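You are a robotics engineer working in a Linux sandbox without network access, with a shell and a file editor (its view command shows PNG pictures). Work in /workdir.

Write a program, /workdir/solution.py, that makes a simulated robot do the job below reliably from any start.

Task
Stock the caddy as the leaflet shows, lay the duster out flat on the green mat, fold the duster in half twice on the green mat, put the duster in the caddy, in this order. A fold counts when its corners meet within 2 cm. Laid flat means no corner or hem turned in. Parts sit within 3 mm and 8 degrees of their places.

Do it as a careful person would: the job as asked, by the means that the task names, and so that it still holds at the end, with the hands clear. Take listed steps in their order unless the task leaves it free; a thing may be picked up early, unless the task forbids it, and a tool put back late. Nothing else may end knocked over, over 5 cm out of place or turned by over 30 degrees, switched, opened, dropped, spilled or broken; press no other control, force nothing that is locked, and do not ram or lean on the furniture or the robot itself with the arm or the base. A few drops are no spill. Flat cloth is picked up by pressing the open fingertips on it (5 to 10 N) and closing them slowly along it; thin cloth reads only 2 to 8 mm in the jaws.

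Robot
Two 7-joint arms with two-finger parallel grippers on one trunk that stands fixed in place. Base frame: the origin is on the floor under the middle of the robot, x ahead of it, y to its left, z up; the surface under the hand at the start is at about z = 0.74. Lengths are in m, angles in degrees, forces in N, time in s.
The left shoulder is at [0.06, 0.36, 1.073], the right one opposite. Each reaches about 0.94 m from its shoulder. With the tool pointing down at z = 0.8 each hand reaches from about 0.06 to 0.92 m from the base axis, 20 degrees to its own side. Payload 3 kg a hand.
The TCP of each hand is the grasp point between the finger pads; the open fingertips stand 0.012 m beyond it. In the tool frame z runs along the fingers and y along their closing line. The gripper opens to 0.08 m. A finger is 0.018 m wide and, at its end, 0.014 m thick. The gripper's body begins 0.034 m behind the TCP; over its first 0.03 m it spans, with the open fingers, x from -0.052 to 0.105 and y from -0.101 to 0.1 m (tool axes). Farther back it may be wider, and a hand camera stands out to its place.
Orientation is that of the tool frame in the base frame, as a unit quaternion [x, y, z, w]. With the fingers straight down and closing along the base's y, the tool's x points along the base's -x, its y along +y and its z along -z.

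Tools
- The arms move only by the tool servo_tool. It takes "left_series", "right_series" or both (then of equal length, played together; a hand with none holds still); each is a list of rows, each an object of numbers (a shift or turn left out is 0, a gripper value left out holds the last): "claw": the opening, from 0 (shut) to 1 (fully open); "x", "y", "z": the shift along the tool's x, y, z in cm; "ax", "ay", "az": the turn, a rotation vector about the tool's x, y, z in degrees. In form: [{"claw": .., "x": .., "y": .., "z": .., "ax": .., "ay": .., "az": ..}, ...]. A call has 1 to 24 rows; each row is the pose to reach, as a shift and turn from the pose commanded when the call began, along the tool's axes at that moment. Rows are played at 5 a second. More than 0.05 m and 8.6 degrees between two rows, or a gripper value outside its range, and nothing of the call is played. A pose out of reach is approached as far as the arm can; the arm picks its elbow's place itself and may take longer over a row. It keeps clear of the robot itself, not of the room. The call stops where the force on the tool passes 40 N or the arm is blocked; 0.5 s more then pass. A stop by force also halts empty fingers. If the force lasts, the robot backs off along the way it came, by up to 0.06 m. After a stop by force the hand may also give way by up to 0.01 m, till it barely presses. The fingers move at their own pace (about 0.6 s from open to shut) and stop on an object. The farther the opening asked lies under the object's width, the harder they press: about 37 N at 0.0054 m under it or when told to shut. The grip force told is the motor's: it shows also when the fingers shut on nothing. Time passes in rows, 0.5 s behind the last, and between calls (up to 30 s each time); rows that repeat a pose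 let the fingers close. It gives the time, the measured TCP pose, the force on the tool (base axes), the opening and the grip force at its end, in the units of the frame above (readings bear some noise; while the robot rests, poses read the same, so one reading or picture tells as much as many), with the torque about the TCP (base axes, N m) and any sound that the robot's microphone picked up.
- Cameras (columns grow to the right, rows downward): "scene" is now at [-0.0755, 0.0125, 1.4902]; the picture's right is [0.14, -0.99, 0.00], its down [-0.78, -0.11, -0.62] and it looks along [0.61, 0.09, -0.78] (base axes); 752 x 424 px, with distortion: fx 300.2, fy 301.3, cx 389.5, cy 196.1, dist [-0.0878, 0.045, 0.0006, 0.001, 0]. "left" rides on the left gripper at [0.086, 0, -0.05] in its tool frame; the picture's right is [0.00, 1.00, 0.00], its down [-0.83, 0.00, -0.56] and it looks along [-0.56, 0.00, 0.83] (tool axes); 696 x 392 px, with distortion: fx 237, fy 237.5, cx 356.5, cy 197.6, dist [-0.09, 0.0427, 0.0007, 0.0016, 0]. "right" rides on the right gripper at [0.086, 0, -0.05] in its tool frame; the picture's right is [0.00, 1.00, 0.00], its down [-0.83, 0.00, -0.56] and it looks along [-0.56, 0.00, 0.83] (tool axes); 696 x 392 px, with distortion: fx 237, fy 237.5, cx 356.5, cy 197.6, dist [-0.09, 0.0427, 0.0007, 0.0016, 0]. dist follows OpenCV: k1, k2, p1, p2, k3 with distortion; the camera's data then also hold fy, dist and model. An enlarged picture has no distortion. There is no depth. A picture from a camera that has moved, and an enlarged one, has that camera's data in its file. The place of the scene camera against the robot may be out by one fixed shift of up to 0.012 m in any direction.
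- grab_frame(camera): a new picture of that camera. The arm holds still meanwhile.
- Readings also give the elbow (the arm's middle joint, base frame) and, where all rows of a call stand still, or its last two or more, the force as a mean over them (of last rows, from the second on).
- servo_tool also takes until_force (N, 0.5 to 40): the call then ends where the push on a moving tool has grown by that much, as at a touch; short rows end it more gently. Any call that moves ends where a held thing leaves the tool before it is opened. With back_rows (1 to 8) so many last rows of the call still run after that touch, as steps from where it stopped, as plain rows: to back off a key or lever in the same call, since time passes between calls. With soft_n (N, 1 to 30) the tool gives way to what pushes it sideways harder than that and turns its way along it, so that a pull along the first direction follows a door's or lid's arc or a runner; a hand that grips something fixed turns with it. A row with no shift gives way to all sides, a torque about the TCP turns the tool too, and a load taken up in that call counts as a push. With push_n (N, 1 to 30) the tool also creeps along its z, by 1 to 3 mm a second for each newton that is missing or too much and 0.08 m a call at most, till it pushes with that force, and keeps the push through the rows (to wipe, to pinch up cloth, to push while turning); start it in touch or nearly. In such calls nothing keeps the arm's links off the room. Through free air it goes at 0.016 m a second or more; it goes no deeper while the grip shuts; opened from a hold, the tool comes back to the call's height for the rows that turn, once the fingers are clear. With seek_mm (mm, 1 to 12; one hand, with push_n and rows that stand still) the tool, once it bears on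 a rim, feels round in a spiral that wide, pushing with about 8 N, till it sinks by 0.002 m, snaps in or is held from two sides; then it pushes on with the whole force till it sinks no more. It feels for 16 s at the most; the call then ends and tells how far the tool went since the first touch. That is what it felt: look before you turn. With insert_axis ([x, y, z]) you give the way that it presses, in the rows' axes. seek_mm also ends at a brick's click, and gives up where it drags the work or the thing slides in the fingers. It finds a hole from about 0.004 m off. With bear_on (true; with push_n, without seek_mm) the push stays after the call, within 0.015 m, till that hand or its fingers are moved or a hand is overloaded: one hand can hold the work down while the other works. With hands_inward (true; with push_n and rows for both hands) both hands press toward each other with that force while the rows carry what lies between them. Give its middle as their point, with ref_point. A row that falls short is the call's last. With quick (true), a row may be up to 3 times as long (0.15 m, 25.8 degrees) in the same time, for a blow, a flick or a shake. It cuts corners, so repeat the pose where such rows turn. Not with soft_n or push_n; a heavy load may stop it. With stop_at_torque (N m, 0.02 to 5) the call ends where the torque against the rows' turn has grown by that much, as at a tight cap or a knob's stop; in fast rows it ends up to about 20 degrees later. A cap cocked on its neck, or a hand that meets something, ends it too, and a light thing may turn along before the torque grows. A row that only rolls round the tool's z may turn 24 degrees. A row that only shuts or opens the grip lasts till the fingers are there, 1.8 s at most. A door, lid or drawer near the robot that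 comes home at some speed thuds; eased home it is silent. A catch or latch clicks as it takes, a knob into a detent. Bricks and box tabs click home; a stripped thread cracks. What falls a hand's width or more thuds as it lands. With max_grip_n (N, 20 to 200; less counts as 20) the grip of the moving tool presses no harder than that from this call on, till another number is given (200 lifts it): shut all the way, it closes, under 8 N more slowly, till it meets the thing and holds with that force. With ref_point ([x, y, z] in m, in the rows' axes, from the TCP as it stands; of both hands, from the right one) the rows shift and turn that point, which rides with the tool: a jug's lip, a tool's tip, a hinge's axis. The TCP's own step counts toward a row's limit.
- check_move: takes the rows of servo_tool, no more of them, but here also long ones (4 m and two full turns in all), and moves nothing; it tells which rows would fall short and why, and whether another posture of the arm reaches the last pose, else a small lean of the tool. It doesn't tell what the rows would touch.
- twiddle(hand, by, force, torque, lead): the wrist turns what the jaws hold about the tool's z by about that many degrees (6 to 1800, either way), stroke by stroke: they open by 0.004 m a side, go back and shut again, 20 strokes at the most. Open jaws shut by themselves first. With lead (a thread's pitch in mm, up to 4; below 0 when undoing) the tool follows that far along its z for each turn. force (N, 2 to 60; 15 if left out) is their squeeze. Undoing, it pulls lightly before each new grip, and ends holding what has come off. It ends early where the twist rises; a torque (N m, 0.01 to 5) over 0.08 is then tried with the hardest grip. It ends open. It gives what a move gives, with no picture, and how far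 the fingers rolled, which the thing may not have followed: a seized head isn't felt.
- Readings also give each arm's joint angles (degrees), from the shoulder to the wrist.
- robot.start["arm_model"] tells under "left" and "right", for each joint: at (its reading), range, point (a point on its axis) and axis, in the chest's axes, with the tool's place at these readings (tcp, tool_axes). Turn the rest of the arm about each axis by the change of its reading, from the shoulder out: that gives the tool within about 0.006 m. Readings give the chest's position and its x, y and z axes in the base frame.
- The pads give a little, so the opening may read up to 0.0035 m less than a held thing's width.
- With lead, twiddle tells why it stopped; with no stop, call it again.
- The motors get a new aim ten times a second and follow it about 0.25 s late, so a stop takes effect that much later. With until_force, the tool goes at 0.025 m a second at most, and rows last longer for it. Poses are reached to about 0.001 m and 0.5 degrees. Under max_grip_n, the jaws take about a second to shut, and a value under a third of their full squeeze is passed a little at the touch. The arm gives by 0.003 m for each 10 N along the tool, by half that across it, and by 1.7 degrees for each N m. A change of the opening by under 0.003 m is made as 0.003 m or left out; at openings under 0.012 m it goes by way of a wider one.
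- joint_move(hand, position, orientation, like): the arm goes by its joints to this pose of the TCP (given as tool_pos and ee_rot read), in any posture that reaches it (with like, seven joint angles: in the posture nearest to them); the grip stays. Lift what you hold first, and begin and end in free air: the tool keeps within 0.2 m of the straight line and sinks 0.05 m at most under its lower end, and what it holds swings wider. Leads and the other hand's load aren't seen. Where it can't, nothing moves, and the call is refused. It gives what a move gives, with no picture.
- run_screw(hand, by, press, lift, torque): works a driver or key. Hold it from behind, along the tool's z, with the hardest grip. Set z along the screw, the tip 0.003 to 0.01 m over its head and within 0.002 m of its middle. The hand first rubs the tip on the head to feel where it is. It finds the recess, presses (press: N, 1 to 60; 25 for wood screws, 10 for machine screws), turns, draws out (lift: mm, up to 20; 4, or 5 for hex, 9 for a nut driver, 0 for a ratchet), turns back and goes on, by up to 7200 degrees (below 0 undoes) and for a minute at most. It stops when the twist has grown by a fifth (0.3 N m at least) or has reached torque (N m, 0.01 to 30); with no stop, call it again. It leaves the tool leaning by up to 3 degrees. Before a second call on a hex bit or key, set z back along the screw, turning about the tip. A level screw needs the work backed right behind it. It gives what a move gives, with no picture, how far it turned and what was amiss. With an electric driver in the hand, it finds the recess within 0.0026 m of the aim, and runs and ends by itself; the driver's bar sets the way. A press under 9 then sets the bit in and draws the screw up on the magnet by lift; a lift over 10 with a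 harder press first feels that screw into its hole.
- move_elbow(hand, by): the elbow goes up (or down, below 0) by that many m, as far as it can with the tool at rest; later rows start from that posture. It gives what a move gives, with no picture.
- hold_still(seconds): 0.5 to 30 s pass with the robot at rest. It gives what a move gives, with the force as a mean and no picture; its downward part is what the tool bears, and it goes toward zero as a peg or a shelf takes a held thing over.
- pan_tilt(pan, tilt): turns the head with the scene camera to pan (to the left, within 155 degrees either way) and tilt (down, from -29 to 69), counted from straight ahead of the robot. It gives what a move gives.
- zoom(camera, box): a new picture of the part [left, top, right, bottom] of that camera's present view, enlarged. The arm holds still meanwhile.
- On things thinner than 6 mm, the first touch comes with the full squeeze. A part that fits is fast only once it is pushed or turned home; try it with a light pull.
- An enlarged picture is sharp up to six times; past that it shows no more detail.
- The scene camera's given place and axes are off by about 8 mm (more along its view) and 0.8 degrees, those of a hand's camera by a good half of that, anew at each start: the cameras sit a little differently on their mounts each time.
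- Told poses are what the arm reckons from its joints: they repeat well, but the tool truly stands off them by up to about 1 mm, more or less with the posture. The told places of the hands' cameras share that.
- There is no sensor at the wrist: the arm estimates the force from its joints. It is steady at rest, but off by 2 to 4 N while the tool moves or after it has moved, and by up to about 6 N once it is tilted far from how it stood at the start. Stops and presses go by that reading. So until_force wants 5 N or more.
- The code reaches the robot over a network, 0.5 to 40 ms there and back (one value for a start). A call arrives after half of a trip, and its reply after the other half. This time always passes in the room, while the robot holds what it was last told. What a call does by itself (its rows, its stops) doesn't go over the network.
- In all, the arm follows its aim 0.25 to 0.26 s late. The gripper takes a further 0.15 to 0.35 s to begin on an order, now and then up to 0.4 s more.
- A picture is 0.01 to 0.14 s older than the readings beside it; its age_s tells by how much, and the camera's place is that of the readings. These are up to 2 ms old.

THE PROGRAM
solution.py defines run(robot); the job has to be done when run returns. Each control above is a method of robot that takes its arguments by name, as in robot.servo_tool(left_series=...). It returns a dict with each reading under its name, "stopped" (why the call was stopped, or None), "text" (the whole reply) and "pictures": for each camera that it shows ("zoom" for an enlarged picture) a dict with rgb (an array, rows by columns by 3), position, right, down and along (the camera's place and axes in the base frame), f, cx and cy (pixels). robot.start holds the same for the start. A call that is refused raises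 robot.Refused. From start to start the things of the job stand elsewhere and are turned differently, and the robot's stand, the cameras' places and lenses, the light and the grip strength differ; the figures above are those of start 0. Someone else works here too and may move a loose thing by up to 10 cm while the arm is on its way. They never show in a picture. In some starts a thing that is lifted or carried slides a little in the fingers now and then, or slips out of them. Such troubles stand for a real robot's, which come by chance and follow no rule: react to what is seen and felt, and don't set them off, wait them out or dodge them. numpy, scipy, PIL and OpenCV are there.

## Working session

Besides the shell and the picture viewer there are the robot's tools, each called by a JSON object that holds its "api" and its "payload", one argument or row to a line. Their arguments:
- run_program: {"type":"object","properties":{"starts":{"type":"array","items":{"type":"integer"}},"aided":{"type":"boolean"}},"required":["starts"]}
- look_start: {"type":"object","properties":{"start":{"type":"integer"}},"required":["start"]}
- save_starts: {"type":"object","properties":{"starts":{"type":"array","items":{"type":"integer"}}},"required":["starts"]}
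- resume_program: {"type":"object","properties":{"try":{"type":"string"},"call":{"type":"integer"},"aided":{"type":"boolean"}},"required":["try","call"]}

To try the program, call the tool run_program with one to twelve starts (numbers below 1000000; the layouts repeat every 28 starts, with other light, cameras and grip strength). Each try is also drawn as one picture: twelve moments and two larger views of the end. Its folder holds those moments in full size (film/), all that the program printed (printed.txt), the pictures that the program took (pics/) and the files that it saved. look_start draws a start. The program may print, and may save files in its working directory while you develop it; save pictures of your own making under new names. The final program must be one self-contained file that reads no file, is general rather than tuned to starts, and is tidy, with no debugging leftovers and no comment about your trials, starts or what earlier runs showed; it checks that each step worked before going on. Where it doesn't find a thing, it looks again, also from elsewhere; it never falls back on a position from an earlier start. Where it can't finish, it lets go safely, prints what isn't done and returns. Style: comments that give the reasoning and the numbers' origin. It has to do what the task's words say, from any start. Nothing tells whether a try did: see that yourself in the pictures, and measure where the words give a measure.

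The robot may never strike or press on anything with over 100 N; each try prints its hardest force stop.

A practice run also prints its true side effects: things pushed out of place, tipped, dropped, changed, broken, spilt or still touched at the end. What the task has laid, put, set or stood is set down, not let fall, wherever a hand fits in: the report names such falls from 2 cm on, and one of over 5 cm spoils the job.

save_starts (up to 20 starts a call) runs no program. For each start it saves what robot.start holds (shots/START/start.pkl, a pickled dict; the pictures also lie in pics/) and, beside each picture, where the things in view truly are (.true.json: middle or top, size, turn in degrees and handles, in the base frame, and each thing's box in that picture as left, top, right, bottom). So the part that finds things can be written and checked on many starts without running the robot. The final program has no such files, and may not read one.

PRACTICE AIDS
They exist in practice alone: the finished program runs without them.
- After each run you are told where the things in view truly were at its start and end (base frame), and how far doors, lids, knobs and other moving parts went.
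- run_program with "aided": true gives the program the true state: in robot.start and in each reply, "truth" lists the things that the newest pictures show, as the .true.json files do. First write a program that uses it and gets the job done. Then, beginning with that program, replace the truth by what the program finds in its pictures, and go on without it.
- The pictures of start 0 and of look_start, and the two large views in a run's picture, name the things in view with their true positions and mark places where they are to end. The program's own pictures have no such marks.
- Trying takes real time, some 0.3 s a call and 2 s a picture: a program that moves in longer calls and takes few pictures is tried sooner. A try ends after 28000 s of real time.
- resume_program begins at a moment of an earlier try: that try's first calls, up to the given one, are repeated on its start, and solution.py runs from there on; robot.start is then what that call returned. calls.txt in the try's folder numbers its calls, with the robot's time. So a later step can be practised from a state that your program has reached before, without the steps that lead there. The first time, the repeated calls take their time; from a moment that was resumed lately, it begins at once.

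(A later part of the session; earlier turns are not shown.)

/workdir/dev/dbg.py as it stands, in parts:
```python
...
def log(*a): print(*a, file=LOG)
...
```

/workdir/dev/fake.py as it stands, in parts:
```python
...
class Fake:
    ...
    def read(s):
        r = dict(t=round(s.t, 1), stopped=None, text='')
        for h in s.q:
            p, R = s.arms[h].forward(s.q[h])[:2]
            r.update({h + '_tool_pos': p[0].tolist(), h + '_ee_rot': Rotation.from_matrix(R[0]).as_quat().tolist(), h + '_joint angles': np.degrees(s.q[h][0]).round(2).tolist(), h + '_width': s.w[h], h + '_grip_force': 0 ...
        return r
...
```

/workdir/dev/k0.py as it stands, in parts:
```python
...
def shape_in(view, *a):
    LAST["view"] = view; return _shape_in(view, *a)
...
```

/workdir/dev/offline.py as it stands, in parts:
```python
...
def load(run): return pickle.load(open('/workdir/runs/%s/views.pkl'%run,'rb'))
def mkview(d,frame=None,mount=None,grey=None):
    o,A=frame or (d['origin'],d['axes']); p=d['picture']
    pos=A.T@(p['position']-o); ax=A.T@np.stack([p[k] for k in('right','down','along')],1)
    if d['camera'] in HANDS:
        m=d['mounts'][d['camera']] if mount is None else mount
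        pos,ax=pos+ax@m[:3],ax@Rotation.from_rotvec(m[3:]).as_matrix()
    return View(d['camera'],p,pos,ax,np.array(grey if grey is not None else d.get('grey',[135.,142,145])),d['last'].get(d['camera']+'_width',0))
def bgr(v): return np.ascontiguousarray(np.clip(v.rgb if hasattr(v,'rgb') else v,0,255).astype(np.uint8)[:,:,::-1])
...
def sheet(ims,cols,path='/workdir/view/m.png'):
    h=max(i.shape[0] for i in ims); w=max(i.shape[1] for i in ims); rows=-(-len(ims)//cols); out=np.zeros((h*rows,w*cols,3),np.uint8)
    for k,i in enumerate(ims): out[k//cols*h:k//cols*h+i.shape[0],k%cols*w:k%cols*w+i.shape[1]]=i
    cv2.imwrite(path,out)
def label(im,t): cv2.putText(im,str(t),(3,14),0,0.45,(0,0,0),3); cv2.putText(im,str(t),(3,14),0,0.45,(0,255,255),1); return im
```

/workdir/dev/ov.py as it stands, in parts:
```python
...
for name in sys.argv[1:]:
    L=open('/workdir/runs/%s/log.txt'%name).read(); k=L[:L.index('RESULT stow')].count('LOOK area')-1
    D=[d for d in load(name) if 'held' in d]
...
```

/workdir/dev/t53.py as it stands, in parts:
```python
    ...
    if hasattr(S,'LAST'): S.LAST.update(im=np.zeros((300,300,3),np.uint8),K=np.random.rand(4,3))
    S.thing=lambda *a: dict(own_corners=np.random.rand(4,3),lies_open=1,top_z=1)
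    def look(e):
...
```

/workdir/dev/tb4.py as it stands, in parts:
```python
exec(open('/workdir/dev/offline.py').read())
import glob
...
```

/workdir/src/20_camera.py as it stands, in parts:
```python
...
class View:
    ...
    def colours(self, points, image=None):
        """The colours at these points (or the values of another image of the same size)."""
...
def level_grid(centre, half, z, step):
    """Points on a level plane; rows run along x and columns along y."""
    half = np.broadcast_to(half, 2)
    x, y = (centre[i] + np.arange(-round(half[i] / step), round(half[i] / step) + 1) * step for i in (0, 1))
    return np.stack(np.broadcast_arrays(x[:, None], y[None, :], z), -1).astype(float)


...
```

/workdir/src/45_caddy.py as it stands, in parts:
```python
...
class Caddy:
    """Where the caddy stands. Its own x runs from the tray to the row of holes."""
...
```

```bash
cd /workdir; for r in 076 077 078; do ls runs/${r}_start14 | head -20 | tr '\n' ' '; echo; cut -c1-200 runs/${r}_start14/log.txt | head -8; tail -1 runs/${r}_start14/log.txt; ls -ld --time-style=full-iso runs/${r}_start14/log.txt runs/${r}_start14/calls.txt; done; grep "FOLD1\|FOLD2" -A1 runs/075_start14/log.txt | cut -c1-200; grep -B3 "^FOLD1" runs/075_start14/log.txt | cut -c1-200; ls dev; ls runs/082_start70/film
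```

```text
c01.jpg c02.jpg calls.txt film film.png log.txt pics printed.txt setup.pkl solution.py t01.jpg t02.jpg t03.jpg views.pkl 
VARIANT 0 075_start14|two(d, CR, tilt2=35, arch=HIGH)
 436.1 call 4 LOOK area 0.493 mid [15. 28.] sides [104. 233. 151. 274.] short [ 8. 30.  7. 10.] real 766
        truth open 0.47 top 0.024 [[38, 146, 3], [75, 128, 5], [45, -120, 3], [62, -31, 5]] gaps [41, 266, 249, 178, 159, 90]
        plan fold [([0.1, -1.0], 19.7, 4.7), ([-0.1, 1.0], 0.4, -4.4)]
        pinch left True w 2.7 z 16.3 F [1. 0. 6.] open 42
 450.6 call 10 take True [('left', [1.0, 115.0], 'slide', 2.7)]
        let go  [('left', 2.6, [27.0, -68.0, 48.0])]
 462.4 call 21 LOOK area 0.220 mid [ 27. -42.] sides [100. 114. 149. 137.] short [23.  6. 16.  4.] real 835
real 858
-rw-r--r-- 1 agent agent 4214 1970-01-01 00:00:00.000000000 +0000 runs/076_start14/calls.txt
-rw-r--r-- 1 agent agent 1197 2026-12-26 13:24:18.920484786 +0000 runs/076_start14/log.txt
c01.jpg c02.jpg calls.txt film film.png log.txt pics printed.txt setup.pkl solution.py t01.jpg t02.jpg t03.jpg views.pkl 
VARIANT 1 075_start14|two(d, CR, tilt2=35, arch=HIGH, bias2=-0.035)
 436.1 call 4 LOOK area 0.493 mid [15. 28.] sides [104. 233. 151. 274.] short [ 9. 30.  7. 10.] real 7
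        truth open 0.47 top 0.024 [[38, 146, 3], [75, 128, 5], [45, -120, 3], [62, -31, 5]] gaps [41, 266, 249, 178, 159, 90]
        plan fold [([0.1, -1.0], 19.7, 4.7), ([-0.1, 1.0], 0.5, -4.4)]
        pinch left True w 7.0 z 17.0 F [ 1. -1.  6.] open 42
 454.1 call 10 take True [('left', [33.0, 113.0], 'slide', 7.0)]
        let go  [('left', 3.2, [62.0, -63.0, 47.0])]
 465.9 call 21 LOOK area 0.251 mid [ 38. -43.] sides [141.  96. 145. 151.] short [32.  4. 13.  8.] real 78
real 106
-rw-r--r-- 1 agent agent 4214 1970-01-01 00:00:00.000000000 +0000 runs/077_start14/calls.txt
-rw-r--r-- 1 agent agent 1226 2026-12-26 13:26:40.643577340 +0000 runs/077_start14/log.txt
c01.jpg c02.jpg calls.txt film film.png log.txt pics printed.txt setup.pkl solution.py t01.jpg t02.jpg t03.jpg views.pkl 
VARIANT 2 075_start14|two(d, CR, tilt2=20, bias2=-0.035)
 436.3 call 4 LOOK area 0.493 mid [15. 28.] sides [104. 233. 151. 274.] short [ 8. 30.  7. 10.] real 10
        truth open 0.47 top 0.024 [[38, 146, 3], [75, 128, 5], [45, -120, 3], [62, -31, 5]] gaps [41, 266, 249, 178, 159, 90]
        plan fold [([0.1, -1.0], 1.0, 4.7), ([-0.1, 1.0], 0.4, -4.4)]
        pinch left True w 6.4 z 17.1 F [ 0. -1.  4.] open 42
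 454.5 call 10 take True [('left', [32.0, 114.0], 'slide', 6.4)]
        let go  [('left', 3.2, [61.0, -61.0, 47.0])]
 466.2 call 21 LOOK area 0.249 mid [ 37. -49.] sides [142.  91. 147. 146.] short [31.  9. 15.  9.] real 89
real 109
-rw-r--r-- 1 agent agent 4214 1970-01-01 00:00:00.000000000 +0000 runs/078_start14/calls.txt
-rw-r--r-- 1 agent agent 1218 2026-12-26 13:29:04.132184881 +0000 runs/078_start14/log.txt
FOLD1 165 [-0.9925 -0.1224]
        plan fold [([0.1, -1.0], 0.9, -1.0), ([-0.1, 1.0], 0.1, -5.0)]
--
FOLD2 178 [-0.1101  0.9939]
ORDER [3, 2, 1, 0]
        let go span 0.207 [('left', 1.9, [-19.0, 97.0, 49.0]), ('right', 1.8, [6.0, -108.0, 48.0])]
 416.4 call 165 LOOK area 0.526 mid [31. -2.] sides [129. 258. 126. 257.] short [0. 6. 4. 1.] real 594
        truth open 0.5 top 0.014 [[77, 132, 3], [75, 129, 8], [105, -116, 11], [103, -119, 3]] gaps [6, 249, 246, 252, 249, 8]
FOLD1 165 [-0.9925 -0.1224]
both.sh
c0.py
c1.py
c2.py
cal021.pkl
cl.py
cm.py
cs.py
cv.py
cz.py
dbg.py
e1.py
e2.py
e3.py
e4.py
e5.py
e6.py
e7.py
e8.py
e9.py
fake.py
fg.py
fo.py
fv.py
fz.py
heaps.py
k0.py
k1.py
k10.py
k11.py
k12.py
k13.py
k2.py
k3.py
k4.py
k5.py
k6.py
k7.py
k8.py
k9.py
kc.py
nv.py
offline.py
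ov.py
r1.py
rows.py
s1.py
s2.py
s3.py
s4.py
s5.py
seq.py
sq.py
sum.py
t1.py
t10.py
t11.py
t12.py
t13.py
t2.py
t20.py
t21.py
t22.py
t23.py
t24.py
t25.py
t26.py
t27.py
t28.py
t29.py
t3.py
t30.py
t4.py
t40.py
t41.py
t42.py
t43.py
t44.py
t45.py
t5.py
t50.py
t51.py
t52.py
t53.py
t6.py
t60.py
t61.py
t62.py
t63.py
t64.py
t7.py
t8.py
t9.py
tab.py
tab2.py
tb.py
tb2.py
tb3.py
tb4.py
tiles.py
variants.txt
w1.py
w2.py
who.py
xlib.py
zv.py
00_0s.png
01_24s.png
02_75s.png
03_104s.png
04_133s.png
05_168s.png
06_216s.png
07_276s.png
08_346s.png
09_440s.png
10_548s.png
11_670s.png
```

```bash
cd /workdir; cat > dev/ov2.py <<'E'
exec(open('/workdir/dev/offline.py').read())
ims=[]
for name in sys.argv[1:]:
    L=open('/workdir/runs/%s/log.txt'%name).read(); k=L[:L.rindex('RESULT stow')].count('LOOK area')-1
    D=[d for d in load(name) if 'held' in d]
    for d in (D[k-1],D[k]):
        v=mkview(d); t=[t for t in d['truth'] if t['name']=='duster'][0]; K=(np.array(t['own_corners'])-d['origin'])@d['axes']
        W=330;h=0.1; sh=shape_in(v,Caddy([0.01,0.306],0),K.mean(0)[:2],0.2,0.001); cen=sh.middle
        g=level_grid(cen,h,K[:,2].min()+0.003,2*h/W)[:W,:W]
        rgb=v.colours(g)[0][::-1,::-1]; gr=rgb.sum(-1); m=np.median(gr[120:200,120:200]); im=bgr(np.repeat(((gr/m-1)*400+150)[...,None],3,2)).copy()
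        px=lambda p:(lambda q:(int((h-q[1])/(2*h)*W),int((h-q[0])/(2*h)*W)))((p[:2]-cen))
        for kk in K: cv2.circle(im,px(kk),2,(0,0,255),-1)
        ims.append(label(im,name))
sheet(ims,4)
E
python3 dev/ov2.py 082_start56 082_start57 082_start70 082_start71 082_start76
```

```text
(no output)
```

View /workdir/view/m.png

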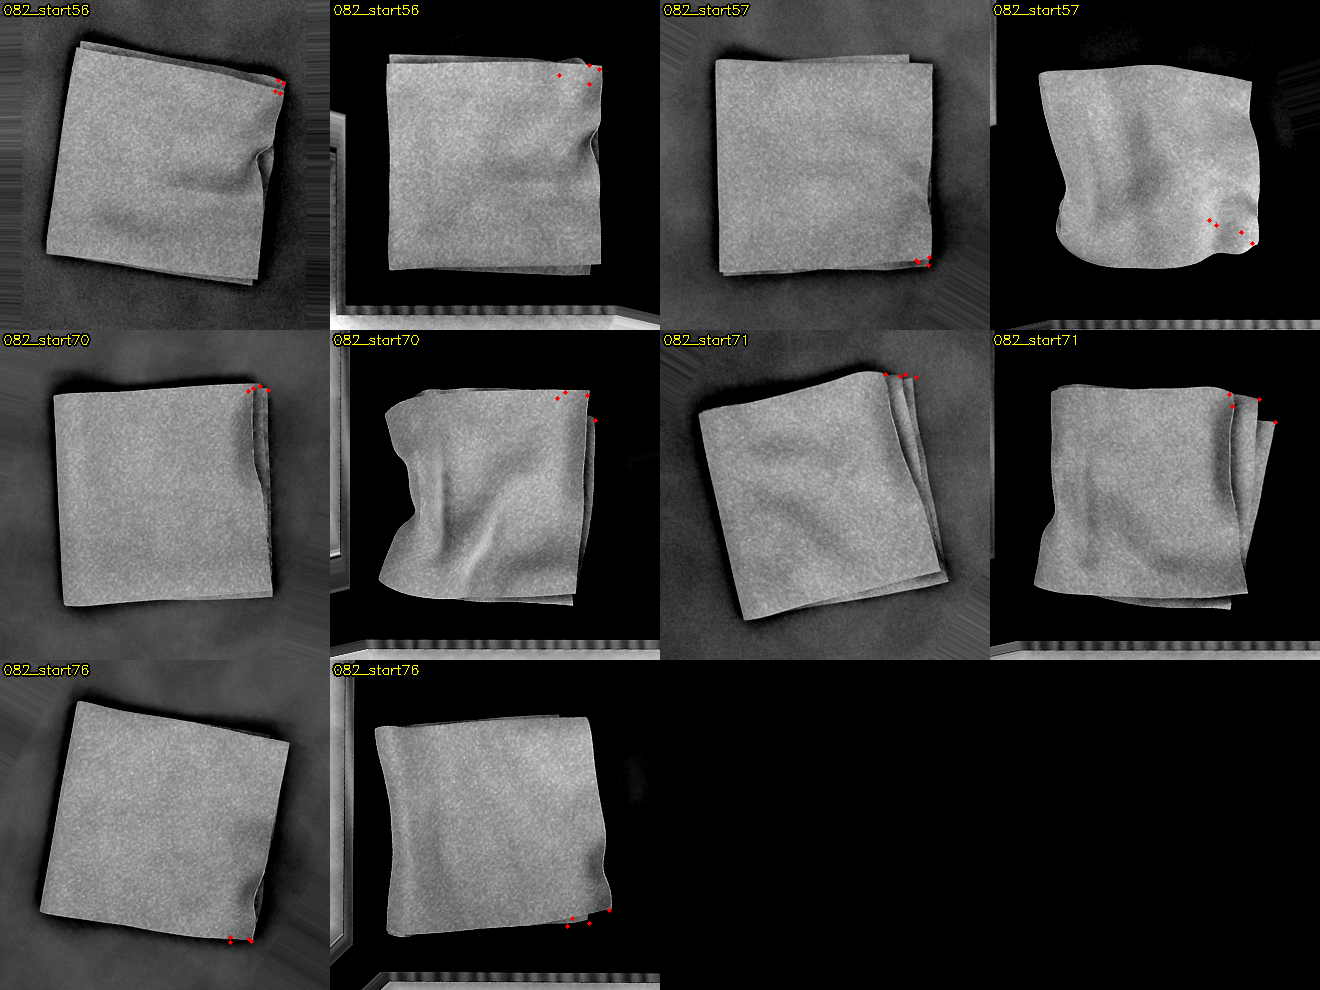

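```bash
cd /workdir; wc -l src/*.py; cat src/65_duster.py
```

```text
    71 src/00_head.py
    67 src/10_geometry.py
    94 src/20_camera.py
   348 src/30_arm.py
   111 src/40_table.py
   144 src/45_caddy.py
   258 src/50_parts.py
   387 src/55_stock.py
   128 src/60_outline.py
   610 src/65_duster.py
    21 src/90_run.py
  2239 total


# ---------------------------------------------------------------------- handling the duster

# The fingers close along `inward` and end at `point`. If both start on the cloth, they pinch up a
# ridge of its top layer. To take an `edge` with all its layers, the outer finger starts on the mat and
# sweeps the edge up against the inner one: it then stands between the pads and falls out flat later.
Grip = namedtuple("Grip", "point inward opening edge", defaults=(False,))

HOLD = 0.025      # how much of a hem is taken between the pads
TIP_HOLD = 0.023  # how much of a tip is taken; from the side, a little less
SKIM = 0.0185     # the TCP's height at which the fingertips pass 2 mm over one layer on the mat
PRESS = 0.0136    # and the one at which they press on it with 7 N, the arm giving by 2 mm
HOVER = 0.12      # from where a hand comes straight down
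LAYER = 0.002     # what each further layer adds,
PRESSED_LAYER = 0.0012   # and when it is pressed
RAISED = 0.03     # a hem that is let go this high isn't creased by the fingertips, and falls out flat
LEAN = 0.018      # by how much it then falls forward
HEM_SPAN = SIDE - math.sqrt(2) * TIP_HOLD
DIAGONAL_SPAN = math.sqrt(2) * HEM_SPAN

# How the duster lies down from one corner, from opposite ones and from both ends of a hem: how far
# it hangs, how far apart the hands are at the most, its outline, and the pairs of grips that may
# follow, each with its closing line and the places it goes to. Places count from between the hands,
# along the way of laying and across it.
Outcome = namedtuple("Outcome", "hang span outline sequels")
KITE = Outcome(0.33, 0.0, [(0.03, -0.02), (0.03, 0.02), (-0.2, 0.08), (-0.33, 0), (-0.2, -0.08)],
               [[(0, [(0.015, 0)]), (0, [(-DIAGONAL_SPAN - 0.015, 0)])]])
TRIANGLE = Outcome(0.19, DIAGONAL_SPAN, [(0.015, -0.18), (0.015, 0.18), (-0.19, 0.03), (-0.19, -0.03)],
                   [[(90, [(0, side * (DIAGONAL_SPAN / 2 + 0.015))]), (0, [(-DIAGONAL_SPAN / 2 - 0.015, 0)])] for side in (-1, 1)])
SQUARE = Outcome(SIDE - HOLD, HEM_SPAN, [(x, y) for x in (HOLD, HOLD - SIDE) for y in (-SIDE / 2, SIDE / 2)],
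                 [[(0, [(x, side * (SIDE / 2 - 0.024)) for x in (0.015, HOLD - SIDE / 2, 1.5 * HOLD - SIDE)]) for side in (-1, 1)]])


def hem_grip(edge, inward, hold):
    return Grip(edge + hold * inward, inward, hold + 0.008, True)


def landing(grip):
    """Where the hand comes down. For an edge, that puts the inner finger where the fingers will end."""
    return grip.point - grip.edge * grip.opening / 2 * grip.inward


def tip_grips(tip, extra, stacked):
    """Ways of taking a tip, the best first: from the front, from half the side, and across it.
    Of corners that are stacked, a ridge takes the top one alone."""
    point = tip.point + (TIP_HOLD + extra) * tip.inward
    if stacked:
        return [Grip(point + 0.017 * tip.inward, way(heading(tip.inward) + off), 0.044) for off in (0, -30, 30, 90)]
    ways = [(TIP_HOLD + extra - 0.003 * bool(off), way(heading(tip.inward) + off)) for off in (0, -45, 45)]
    grips = [hem_grip(point - hold * inward, inward, hold) for hold, inward in ways]
    return grips + [Grip(point, leftward(tip.inward), 0.036)]


def hem_stroke(onward, lean):
    """After a hem has been let go from on high, the back finger pushes it over, if it hasn't fallen, and
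    then skims over it: where the jaws had doubled it, its edge stands up."""
    return [at((lean + ahead) * onward, -down) for ahead, down in ((0.008, 0), (0.014, RAISED), (0.026, RAISED), (0.033, RAISED), (0.04, RAISED))]


def closer(paths, slack):
    """The paths of two hands, brought nearer to each other by `slack`; that of one hand as it is."""
    if len(paths) == 1:
        return paths
    return {hand: [(p + slack / 2 * unit(q - p), R) for (p, R), (q, _) in zip(paths[hand], paths[other(hand)])] for hand in paths}


def station(xy, z, closing, tilt=0.0):
    """The tool's pose with this heading of its closing line, and its top tilted that way."""
    return at(xy, z), spin(tilt, at(way(closing + 90), 0)) @ downward(closing + 90)


def stations(grip, points=()):
    """Waypoints that begin where the fingers come down, and go on by these (xy, z, turn, tilt)."""
    return [station(xy, z, heading(grip.inward) + turn, *tilt) for xy, z, turn, *tilt in [(landing(grip), SKIM, 0), *points]]


def laying(outcome, widest):
    """The hands' way from on high to where they let go: (distance before the end, height, span).

    At first they come down less steeply than the cloth is paid out, which drags its far end by some
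    0.04 and so pulls it straight. Then they go more steeply, so that it is slack when they let go."""
    hang, span = outcome.hang, min(outcome.span, widest)
    ending = [(0.064, 0.135), (0.03, 0.07), (0.01, SKIM + RAISED)] if outcome is SQUARE else [(0.045, 0.038), (0.02, SKIM + LAYER), (0, SKIM + LAYER)]
    return [(hang + 0.05, max(hang + 0.045, 0.31), widest)] + [(*step, span) for step in [(hang + 0.05, hang + 0.03), (hang + 0.01, hang), *ending]]


class Duster:
    """Lays the duster out, folds it and puts it away, looking at it anew after every move."""

    LIMIT = 7   # the highest cost that is taken on: some 4 mm are then left to the nearest thing

    def __init__(self, rig, stocking):
        self.rig, self.stocking = rig, stocking
        self.shape, self.places = None, {}
        self.misses = 0      # pinches in a row that have come up empty
        self.setbacks = 0    # moves in a row that were to end as a square and didn't
        self.held = None     # where the hands let go of it last
        self.outcome = None  # and how it was to lie then
        self.creases = []    # the ways in which its folded edges face
        self.rounds = 0      # moves in a row that have begun from a duster lying nearly open

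    def run(self):
        """A fold that has come out badly can't be mended: the duster is then laid out anew."""
        self.look([0.28, -0.02])
        for _ in range(5):
            self.lay_flat()
            if self.fold_twice() and self.put_away():
                return
        raise Unfinished("the duster won't stay folded")

    def look(self, expected):
        self.shape = find_duster(self.rig, self.stocking.caddy, expected)
        return self.shape

    # Choosing hands and ways.

    def rate(self, options, opening=0.04):
        """The cost of each option, which has waypoints for one grip or for two, with the hands that
        suit it best; and for each of its grips that hand, its poses and its first posture."""
        rig, count, weighed = self.rig, len(options[0]), {}
        for hand, j, flip in itertools.product(HANDS, range(count), (0, 180)):
            roll = spin(flip)
            paths = [[(p, R @ roll) for p, R in option[j]] for option in options]
            paths = [[(at(path[0][0], HOVER), path[0][1])] + path for path in paths]
            weighed[hand, j, flip] = (paths, *rig.weigh(hand, paths, opening))
        least, picks = np.full(len(options), np.inf), [None] * len(options)
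        for hands, flips in itertools.product(itertools.permutations(HANDS, count), itertools.product((0, 180), repeat=count)):
            paths, costs, postures = zip(*(weighed[key] for key in zip(hands, range(count), flips)))
            if count == 2:
                gaps = arms_apart(*(rig.arms[hand].balls(q.reshape(-1, 7)) for hand, q in zip(hands, postures)))
                gap, berth = np.reshape(gaps, (2, len(options), -1)).min(2)
                costs += (np.maximum(np.interp(gap, [-0.1, 0.008, 0.02, 0.045], [100, 5.5, 4.5, 0]), np.interp(berth, [-0.03, 0.005, 0.03], [6.2, 4.8, 0])),)
            cost = 0.8 * np.max(costs, 0) + 0.2 * np.sum(costs, 0)
            for i in np.flatnonzero(cost < least):
                least[i], picks[i] = cost[i], [(hand, path[i][1:], q[i, 0]) for hand, path, q in zip(hands, paths, postures)]
        return least, picks

    def free(self, points):
        """Whether cloth can lie at all of these places."""
        points = np.array([at(point, 0.01) for point in points])
        return on_table(points, 0.012).all() and not self.stocking.caddy.in_tray(points).any() and all(solid.distance(points).min() > 0.01 for solid in self.rig.solids.values())

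    def places_for(self, outcome):
        """Where the duster can be laid down with this outcome, as (heading, end of the hands' way,
        middle, penalty), the best few for each heading. The penalty tells how hard the grips would be
        that are to follow, and grows a little with the distance from the mat's middle."""
        if outcome.hang not in self.places:
            if outcome is SQUARE:
                directions = [axis + off for axis in range(0, 360, 90) for off in (0, -6, 6, -12, 12)]
                centres = level_grid([0, 0], [0.027, 0.036], 0, 0.009)
            else:
                directions, centres = range(0, 360, 15), level_grid([0.02, 0], [0.08, 0.06], 0, 0.02)
            outline, places, sequels = np.array(outcome.outline), [], []
            for direction, centre in itertools.product(directions, centres[..., :2].reshape(-1, 2)):
                axes = np.array([way(direction), way(direction + 90)])
                end = centre - (outline.min(0) + outline.max(0)) / 2 @ axes
                points = end + outline @ axes
                if (np.abs(points) < MAT_HALF - 0.007).all() if outcome is SQUARE else self.free([*points, *points - 0.04 * axes[0]]):
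                    places.append((direction, end, centre))
                    sequels += [[[station(end + point @ axes, SKIM, direction + closing) for point in points] for closing, points in pair] for pair in outcome.sequels]
            costs = np.minimum(self.rate(sequels)[0], 20).reshape(len(places), -1)
            places = [(*place, (cost.min() + cost.mean()) / 2 + 10 * length(place[2])) for place, cost in zip(places, costs)]
            self.places[outcome.hang] = [place for _, group in itertools.groupby(places, lambda place: place[0])
                                         for place in sorted(group, key=lambda place: place[3])[:12 if outcome is SQUARE else 5]]
        return self.places[outcome.hang]

    def plan_lay(self, grips, outcome, widest):
        """The cost, place and hands for laying the duster down once it hangs from these grips."""
        middle, chord = np.mean([grip.point for grip in grips], 0), grips[-1].point - grips[0].point
        # On the way up two hands turn, so that the cloth leaves them without a twist: their closing
        # line comes to lie along a diagonal, but across a hem.
        across = heading(grips[0].inward) + 90 if outcome is KITE else heading(chord)
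        twists = [wrap(across + 90 * (outcome is not TRIANGLE) - heading(grip.inward), 180) for grip in grips]
        options, penalties, places = [], [], []
        for place, half_turn in itertools.product(self.places_for(outcome), (90, -90)):
            direction, end, _, penalty = place
            turn = wrap(direction + half_turn - across)
            # A hem is best turned over, so that what was doubled in the jaws comes to lie on top.
            flipped = way(direction - turn) @ (self.shape.middle - middle) > 0
            if abs(turn) < 135:
                steps = [(end - before * way(direction), z, span, 1) for before, z, span in laying(outcome, widest)]
                top, height = steps[0][:2]
                steps[:0] = [(middle + (top - middle) * share, height * rise, length(chord), share) for share, rise in ((0.1, 0.4), (0.5, 0.85), (1, 1))]
                options.append([stations(grip, [(xy + side * span / 2 * way(across + share * turn), z, share * (turn + twist))
                                                for xy, z, span, share in steps]) for grip, twist, side in zip(grips, twists, (-1, 1))])
                penalties.append(penalty + 0.005 * abs(turn) + (4 if outcome is SQUARE and not flipped else 0))
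                places.append(place)
        if not options:
            return np.inf, None, None
        costs, picks = self.rate(options)
        i = np.argmin(costs + penalties + 100 * (costs > self.LIMIT))
        return costs[i], places[i], picks[i]

    # Pinching and letting go.

    def has_cloth(self, hand):
        """One layer reads 1.5 mm, and empty jaws read nil."""
        return 0.0006 < self.rig.opening(hand) < 0.02

    def pinch(self, hand, grip, low):
        """Press the open fingertips on the cloth, or on a heap of it, and close them slowly."""
        rig = self.rig
        touched = rig.glide({hand: [low]}, 0.02, ease=1, until_force=8)
        if touched and "passed its limit" in touched:   # the other hand may have set that off
            touched = rig.glide({hand: [low]}, 0.02, ease=1, until_force=8)
        p, R = rig.pose(hand)
        p = p - (0.0025 if touched else SKIM - PRESS) * UP
        slide = at(grip.point - landing(grip), 0)
        shares = [(0, 0)] * 3 + [(k / 3, 0) for k in (1, 2, 3) if grip.edge] + [(1, min(k, 5) / 5) for k in range(1, 9)]
        rig.play({hand: [(p + slid * slide, R, (1 - shut) * grip.opening) for slid, shut in shares]})
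        rig.set_opening([hand], 0, 3)
        rig.glide({hand: [(rig.pose(hand)[0] + 0.001 * UP, R)]}, ease=1)   # which takes the push off
        return self.has_cloth(hand)

    def take(self, grips, hands):
        """Bring the hands over their grips and pinch the duster. If it has been moved, they stay empty."""
        rig, low = self.rig, {}
        for grip, (hand, path, _) in zip(grips, hands):
            tilt = 1.5 * grip.edge   # so that the finger on the mat and the one on the cloth press alike
            rise = (grip.opening / 2 + 0.014) * math.sin(math.radians(tilt))
            if (np.abs(path[0][0][:2]) > MAT_HALF + 0.01).any():
                rise += FELT * self.stocking.caddy.in_tray(path[0][0]) - MAT_TOP
            low[hand] = path[0][0] + rise * UP, spin(-tilt, at(leftward(grip.inward), 0)) @ path[0][1]
        # Each hand comes in by itself, well apart from the other; the last stretch they go together.
        middle = np.mean([p for p, _ in low.values()], 0)
        for grip, (hand, _, posture) in list(zip(grips, hands)) * 2:
            goal = at(low[hand][0] + (0.04 * unit(low[hand][0] - middle) if len(grips) == 2 else 0), HOVER), low[hand][1]
            if not rig.reached(hand, goal, 0.03):
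                rig.travel(hand, goal, posture, opening=grip.opening, alone=len(grips) == 1)
                if len(grips) == 2:
                    rig.straighten(hand, 0.3)
        rig.glide({hand: [(p + 0.065 * UP, R)] for hand, (p, R) in low.items()}, 0.15)
        if not all(rig.reached(hand, (p + 0.065 * UP, R)) for hand, (p, R) in low.items()):
< truncated lines 248-374 >
... 0)] if outcome is KITE else [])
        return place[2]

    # Mending it where it lies.

    def reach(self, points, closings, opening, rest=0):
        """Take a hand along these (xy, z) with the first of the closing lines that comes easily.
        Returns the hand, or None if neither can."""
        rig, points = self.rig, [(points[0][0], SKIM + 0.08), (points[0][0], SKIM + 0.012), *points]
        costs, picks = self.rate([[[station(xy, z, line) for xy, z in points]] for line in closings], opening)
        best = np.argmin(costs + 0.3 * np.arange(len(costs)))
        (hand, path, posture), = picks[best]
        if costs[best] > self.LIMIT or not rig.travel(hand, path[0], posture, opening=opening):
            return None
        rig.glide({hand: path[1:2]}, 0.15)
        rig.glide({hand: path[2:]}, 0.04, ease=1, rest=rest)
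        return hand

    def leave(self, hand):
        if hand:
            p, R = self.rig.pose(hand)
            self.rig.glide({hand: [(at(p, SKIM + 0.08), R)]}, 0.12)

    def smooth(self):
        """Stroke outwards, just over the cloth, wherever a hem or a corner may lie turned in on top."""
        shape, low = self.shape, SKIM - 0.0005
        for k in np.flatnonzero(shape.lengths < SIDE - 0.003):
            along, missing = unit(shape.sides[k]), SIDE + 0.005 - shape.lengths[k]
            for corner, outward in ((shape.corners[k], -along), (shape.corners[k - 3], along)):
                edge = corner + 0.05 * leftward(along)
                ends = [(edge - (missing + 0.02) * outward, low), (edge + (missing + 0.01) * outward, low)]
                self.leave(self.reach(ends, heading(outward) + np.array([90, 65, 115, 40, 140]), 0.06))
        for k in np.flatnonzero(shape.shortfalls > 0.0085):
            corner, outward = shape.corners[k], unit(shape.corners[k] - shape.middle)
            ends = [(corner - (2 * shape.shortfalls[k] + 0.03) * outward, low), (corner + 0.008 * outward, low)]
            self.leave(self.reach(ends, heading(outward) + np.array([0, 30, -30, 60, -60, 90]), 0.002))

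    def iron(self):
        """Corners that have been in the jaws curl up, and would turn in when the duster is folded.
        The shut fingertips stroke each of them outwards and press it down."""
        shape = self.shape
        for corner in sorted(shape.corners, key=lambda corner: corner[1]):
            outward = unit(corner - shape.middle)
            points = [(corner - 0.05 * outward, SKIM), (corner - 0.013 * outward, SKIM - 0.001), (corner - 0.012 * outward, PRESS + 0.0004)]
            self.leave(self.reach(points, heading(outward) + np.array([0, 45, -45, 22, -22, 90, 68, -68]), 0.002))
        self.look(shape.middle)

    def unroll(self, shortfall):
        """A corner that is turned under rolls out when the cloth over it is pressed and drawn inwards."""
        shape = self.shape
        for corner in shape.corners[shape.shortfalls > shortfall]:
            outward = unit(corner - shape.middle)
            points = [(corner - inset * outward, z) for inset, z in ((0.022, SKIM + 0.002), (0.022, PRESS + 0.0015), (0.052, PRESS + 0.001), (0.016, PRESS + 0.001))]
            self.leave(self.reach(points, heading(outward) + np.array([0, 45, -45, 22, -22, 90, 68, -68]), 0.002))
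        if shape.shortfalls.max() > shortfall:
            self.look(shape.middle)

    def draw_onto_mat(self):
        """Press on the side that is to lead and draw the duster till it lies well within the mat."""
        low, high = self.shape.outline.min(0), self.shape.outline.max(0)
        limit = np.maximum(MAT_HALF - 0.008, (high - low) / 2)
        shift = np.maximum(0, -limit - low) - np.maximum(0, high - limit)
        if not self.on_mat(0.001) and length(shift) > 0.001:
            start = self.shape.middle + 0.1 * unit(shift)
            self.leave(self.reach([(start, SKIM), (start, PRESS), (start + shift, PRESS)], heading(shift) + np.array([90, 65, 115, 40, 140]), 0.07))
            self.look(self.shape.middle)

    def peel(self):
        """Where a triangle's two halves cover each other, so do the corners at its apex, and a pinch
        would take both. A fingertip draws the upper one back."""
        shape, outward = self.shape, leftward(unit(self.held[1] - self.held[0]))
        outward *= np.sign((shape.middle - self.held[0]) @ outward)
        start, low = shape.outline[np.argmax(shape.outline @ outward)] - 0.04 * outward, PRESS + 1.6 * PRESSED_LAYER
        self.leave(self.reach([(start, SKIM + LAYER), (start, low), (start - 0.045 * outward, low)], heading(outward) + np.arange(0, 180, 30), 0.002))

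    def hem_flaws(self):
        """By how many times its allowance the area or a side falls short.

        With its thickness, the flat duster shows 5 mm larger than it is, and so 4 % in area. A hem that
        is turned in or stands on edge takes 10 mm or more off a side."""
        return max((1.04 - self.shape.area / SIDE ** 2) / 0.037, (SIDE + 0.005 - self.shape.lengths.min()) / 0.012)

    def flaws(self):
        """A corner that only curls up stays within 10 mm of where the hems meet; one that is turned in doesn't."""
        return max(self.hem_flaws(), self.shape.shortfalls.max() / 0.0105)

    def on_mat(self, margin=-0.002):
        """The outline shows 2.5 mm outside the cloth."""
        return (np.abs(self.shape.outline) <= MAT_HALF - margin).all()

    def flat(self):
        return self.flaws() <= 1 and self.on_mat()

    def mend(self):
        """Smooth the duster for as long as that helps, lay its corners down, and draw it onto the mat.
        True if it lies flat there."""
        before = np.inf
        while self.shape.area > 0.84 * SIDE ** 2 and 0.82 < self.flaws() < 0.85 * before:
            before = self.flaws()
            self.smooth()
            self.look(self.shape.middle)
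        if self.hem_flaws() > 1.3 or (np.ptp(self.shape.outline, axis=0) > 2 * MAT_HALF + 0.002).any():
            return False
        self.unroll(0.0105)
        if self.flaws() > 1.15:
            return False
        self.draw_onto_mat()
        self.iron()
        self.unroll(0.007)
        self.draw_onto_mat()
        return self.flat()

    def lay_flat(self):
        self.misses = 0
        for _ in range(40):
            if self.shape.area > 0.75 * SIDE ** 2:
                self.setbacks = 0
            if not self.misses and self.mend():
                return
            if self.outcome is TRIANGLE and self.shape.area < 0.535 * SIDE ** 2 and self.misses % 2 == 0:
                self.peel()
                self.look(self.shape.middle)
            self.spread()
        raise Unfinished("the duster won't lie flat")

    # Folding it.

    def fold(self, choices, pause, stroke):
        """Make the fold that comes easiest. Each choice has grips with their waypoints, the ways the
        creases will face, and a penalty. The hands rest before the waypoint `pause`.
        False if the arms can't do it."""
        costs, picks = self.rate([[stations(grip, steps) for grip, steps in moves] for moves, _, _ in choices])
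        order = [i for i in np.argsort(costs + [penalty for _, _, penalty in choices]) if costs[i] <= self.LIMIT]
        if not order:
            self.misses += 1
            return False
        best = order[self.misses // 2 % len(order)]
        (moves, creases, _), hands, middle = choices[best], picks[best], self.shape.middle
        if self.take([grip for grip, _ in moves], hands):
            paths = {hand: path for hand, path, _ in hands}
            if self.carry({hand: path[1:pause] for hand, path in paths.items()}, 0.1, ease=4, rest=4):
                if pause:
                    self.carry({hand: path[pause:] for hand, path in paths.items()}, 0.08, ease=3)
                self.let_go(paths, *stroke(creases[-1]))
                self.creases, middle = creases, np.mean([path[-1][0][:2] for path in paths.values()], 0)
            else:
                self.put_back(hands)
        self.look(middle)
        return True

    def from_hem(self, point):
        """How far the point is from the hem that was held last, whose corners tend to curl up."""
        return 0.0 if self.held is None else length(point - self.held.mean(0))

    def fold_first(self):
        """Both hands pinch up the middle line, so that the halves hang level with each other, and lay
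        them down together. The half that lay ahead ends underneath."""
        shape, choices, opening = self.shape, [], 0.044
        for k, ahead, back in itertools.product(range(4), (0.04, 0.075), (0.19, 0.15)):
            # As in laying it out: (distance before the end, height), first dragging and then with slack.
            steps = [(ahead, 0.05), (0.1, 0.14), (back, 0.145), (back, 0.135), (back - 0.02, 0.118), (0.07, 0.095), (0.045, 0.075), (0.03, 0.06), (LEAN, SKIM + RAISED)]
            a, b = shape.middles[k - 1], shape.middles[k - 3]
            line, moves = unit(b - a), []
            onward = -leftward(line)
            for end, inward in ((a, line), (b, -line)):
                grip = Grip(end + 0.0234 * inward, onward, opening)
                moves.append((grip, [(grip.point + (ahead - before) * onward - 0.001 * inward, z, 0) for before, z in steps]))
            if back - 0.17 < shape.middle @ onward + ahead < 0.125:
                choices.append((moves, [onward], 40 * (0.19 - back) + 10 * ahead - 20 * self.from_hem(shape.middles[k])))
        return self.fold(choices, 4, lambda crease: (hem_stroke(crease, LEAN),))

    def fold_second(self):
        """One hand carries a short edge, both layers of it, over onto the other.

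        It takes the edge near the corners, so that they don't hang down and turn in. Its arch is high
        and it tilts, so that the fingertips don't crease the cloth, and it lets go from on high."""
        shape, choices, hold = self.shape, [], 0.028
        crease = shape.facing(self.creases[0])
        arch = [(0.06, 0.036, 0), (0.2, 0.065, 0.3), (0.4, 0.082, 0.8), (0.6, 0.078, 1), (0.8, 0.062, 1), (1, 0.05, 1)]   # shares of the way and the tilt; height
        for k, tilt in itertools.product(((crease + 1) % 4, (crease + 3) % 4), (35, 20, 0)):
            start, end = (shape.middles[i] - 0.02 * self.creases[0] for i in (k, k - 2))
            onward = unit(end - start)
            grip = hem_grip(shape.nearest(start), leftward(unit(shape.sides[k])), hold)
            goal = end - (hold + 0.011 - TIP * math.sin(math.radians(tilt))) * onward
            choices.append(([(grip, [(grip.point + (goal - grip.point) * share, z, 0, part * tilt) for share, z, part in arch])], [self.creases[0], -onward],
                            2 * onward[1] - 20 * self.from_hem(start) + 0.25 * (35 - tilt)))
        return self.fold(choices, None, lambda crease: ([at(-0.02 * crease, 0.005)], 0.025))

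    def pat(self):
        """The top layer's corner stands up where the four lie on each other. Skimming over it from the
        middle lays it down and draws it straight, and a press takes the spring out of all four."""
        shape, (first, second) = self.shape, self.creases
        corner, floor = shape.corners[np.argmin(shape.corners @ (first + second))], self.stocking.caddy.floor(shape.middle) - MAT_TOP
        outward, end, high = unit(-0.2 * first - second), corner + 0.012 * first, SKIM + floor + 0.005
        self.leave(self.reach([(end - 0.07 * outward, high), (end, high)], heading(outward) + np.array([90, 60, 120, 30, 150, 15, 165, 0]), 0.004))
        spot, low = corner + 0.022 * unit(first + second), PRESS + floor + 3 * PRESSED_LAYER + 0.0005
        self.leave(self.reach([(spot, low + 0.01), (spot, low)], heading(first + second) + np.array([0, 22, -22, 45, -45]), 0.012, rest=5))
        self.look(shape.middle)

    def neat(self, long, leeway=0.0):
        """Whether the outline is a rectangle, half the duster's size wide and this long. Its thickness
        adds 3 mm, and edges that miss each other by 2 cm add 1 cm more."""
        shape, sizes = self.shape, np.array([SIDE / 2, long]) + 0.003
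        return (np.abs(np.sort(shape.lengths) - np.repeat(sizes, 2)).max() < 0.011 + leeway
                and abs(shape.area - sizes.prod()) / sizes.sum() < 0.0035 + leeway / 2)

    def fold_twice(self):
        """True once the duster lies on the mat in four even layers."""
        for _ in range(10):
            if len(self.creases) == 2:
                self.pat()
                return self.neat(SIDE / 2) and self.on_mat()
            if not ((self.neat(SIDE) and self.fold_second()) if self.creases else (self.flat() and self.fold_first())):
                break
        return False

    # Putting it away.

    def stow(self):
        """Lift the folded duster till it hangs free, and lay it down in the tray. False if the arms can't.

        The hand takes the middle of the second crease, or else the corner where the creases meet: all
        four layers are then in the jaws, and hang straight down from them."""
        shape, caddy, hold, choices = self.shape, self.stocking.caddy, 0.034, []
        middle, low = caddy.place(caddy.TRAY_MIDDLE - [0.012, 0], 0)[:2], SKIM + FELT - MAT_TOP + 3 * LAYER
        side, corner = shape.facing(self.creases[1]), shape.corners[np.argmax(shape.corners @ sum(self.creases))]
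        for edge, inward, half, facings, penalty in ((shape.middles[side], leftward(unit(shape.sides[side])), SIDE / 4, (90, -90), 0),
                                                     (corner, unit(shape.middle - corner), SIDE / math.sqrt(8), (135, 45, -135, -45), 3)):
            grip, hang = hem_grip(shape.nearest(edge), inward, hold), 2 * half - hold
            for onward in (way(caddy.turn + facing) for facing in facings):
                turn, top = wrap(heading(onward) - heading(-inward)), hang + TIP + RIM + 0.012
                end, back = middle + (half - hold + 0.022) * onward, grip.point + 0.02 * inward
                over = end - (hang + 0.035) * onward
                steps = [(grip.point - 0.004 * inward, 0.036, 0), (back, hang + 0.01, 0), (back, top, 0), ((back + over) / 2, top, turn / 2), (over, top, turn)]
                steps += [(end - before * onward, z, turn) for before, z in ((hang + 0.008, FELT + hang + 0.004), (0.045, low + 0.025), (0.015, low + 0.003), (0, low))]
                choices.append(([(grip, steps)], [way(heading(crease) + turn) for crease in self.creases], penalty + 0.01 * abs(turn)))
        return self.fold(choices, 6, lambda crease: ())

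    def put_away(self):
        """True once the duster lies in the tray, still folded."""
        for _ in range(5):
            if self.stocking.caddy.in_tray(self.shape.outline, -0.004).all():
                self.pat()
                return self.neat(SIDE / 2, 0.007)
            if not self.neat(SIDE / 2, 0.004):
                return False
            self.stocking.follow_caddy()
            if not self.stow():
                return False
        return False
```

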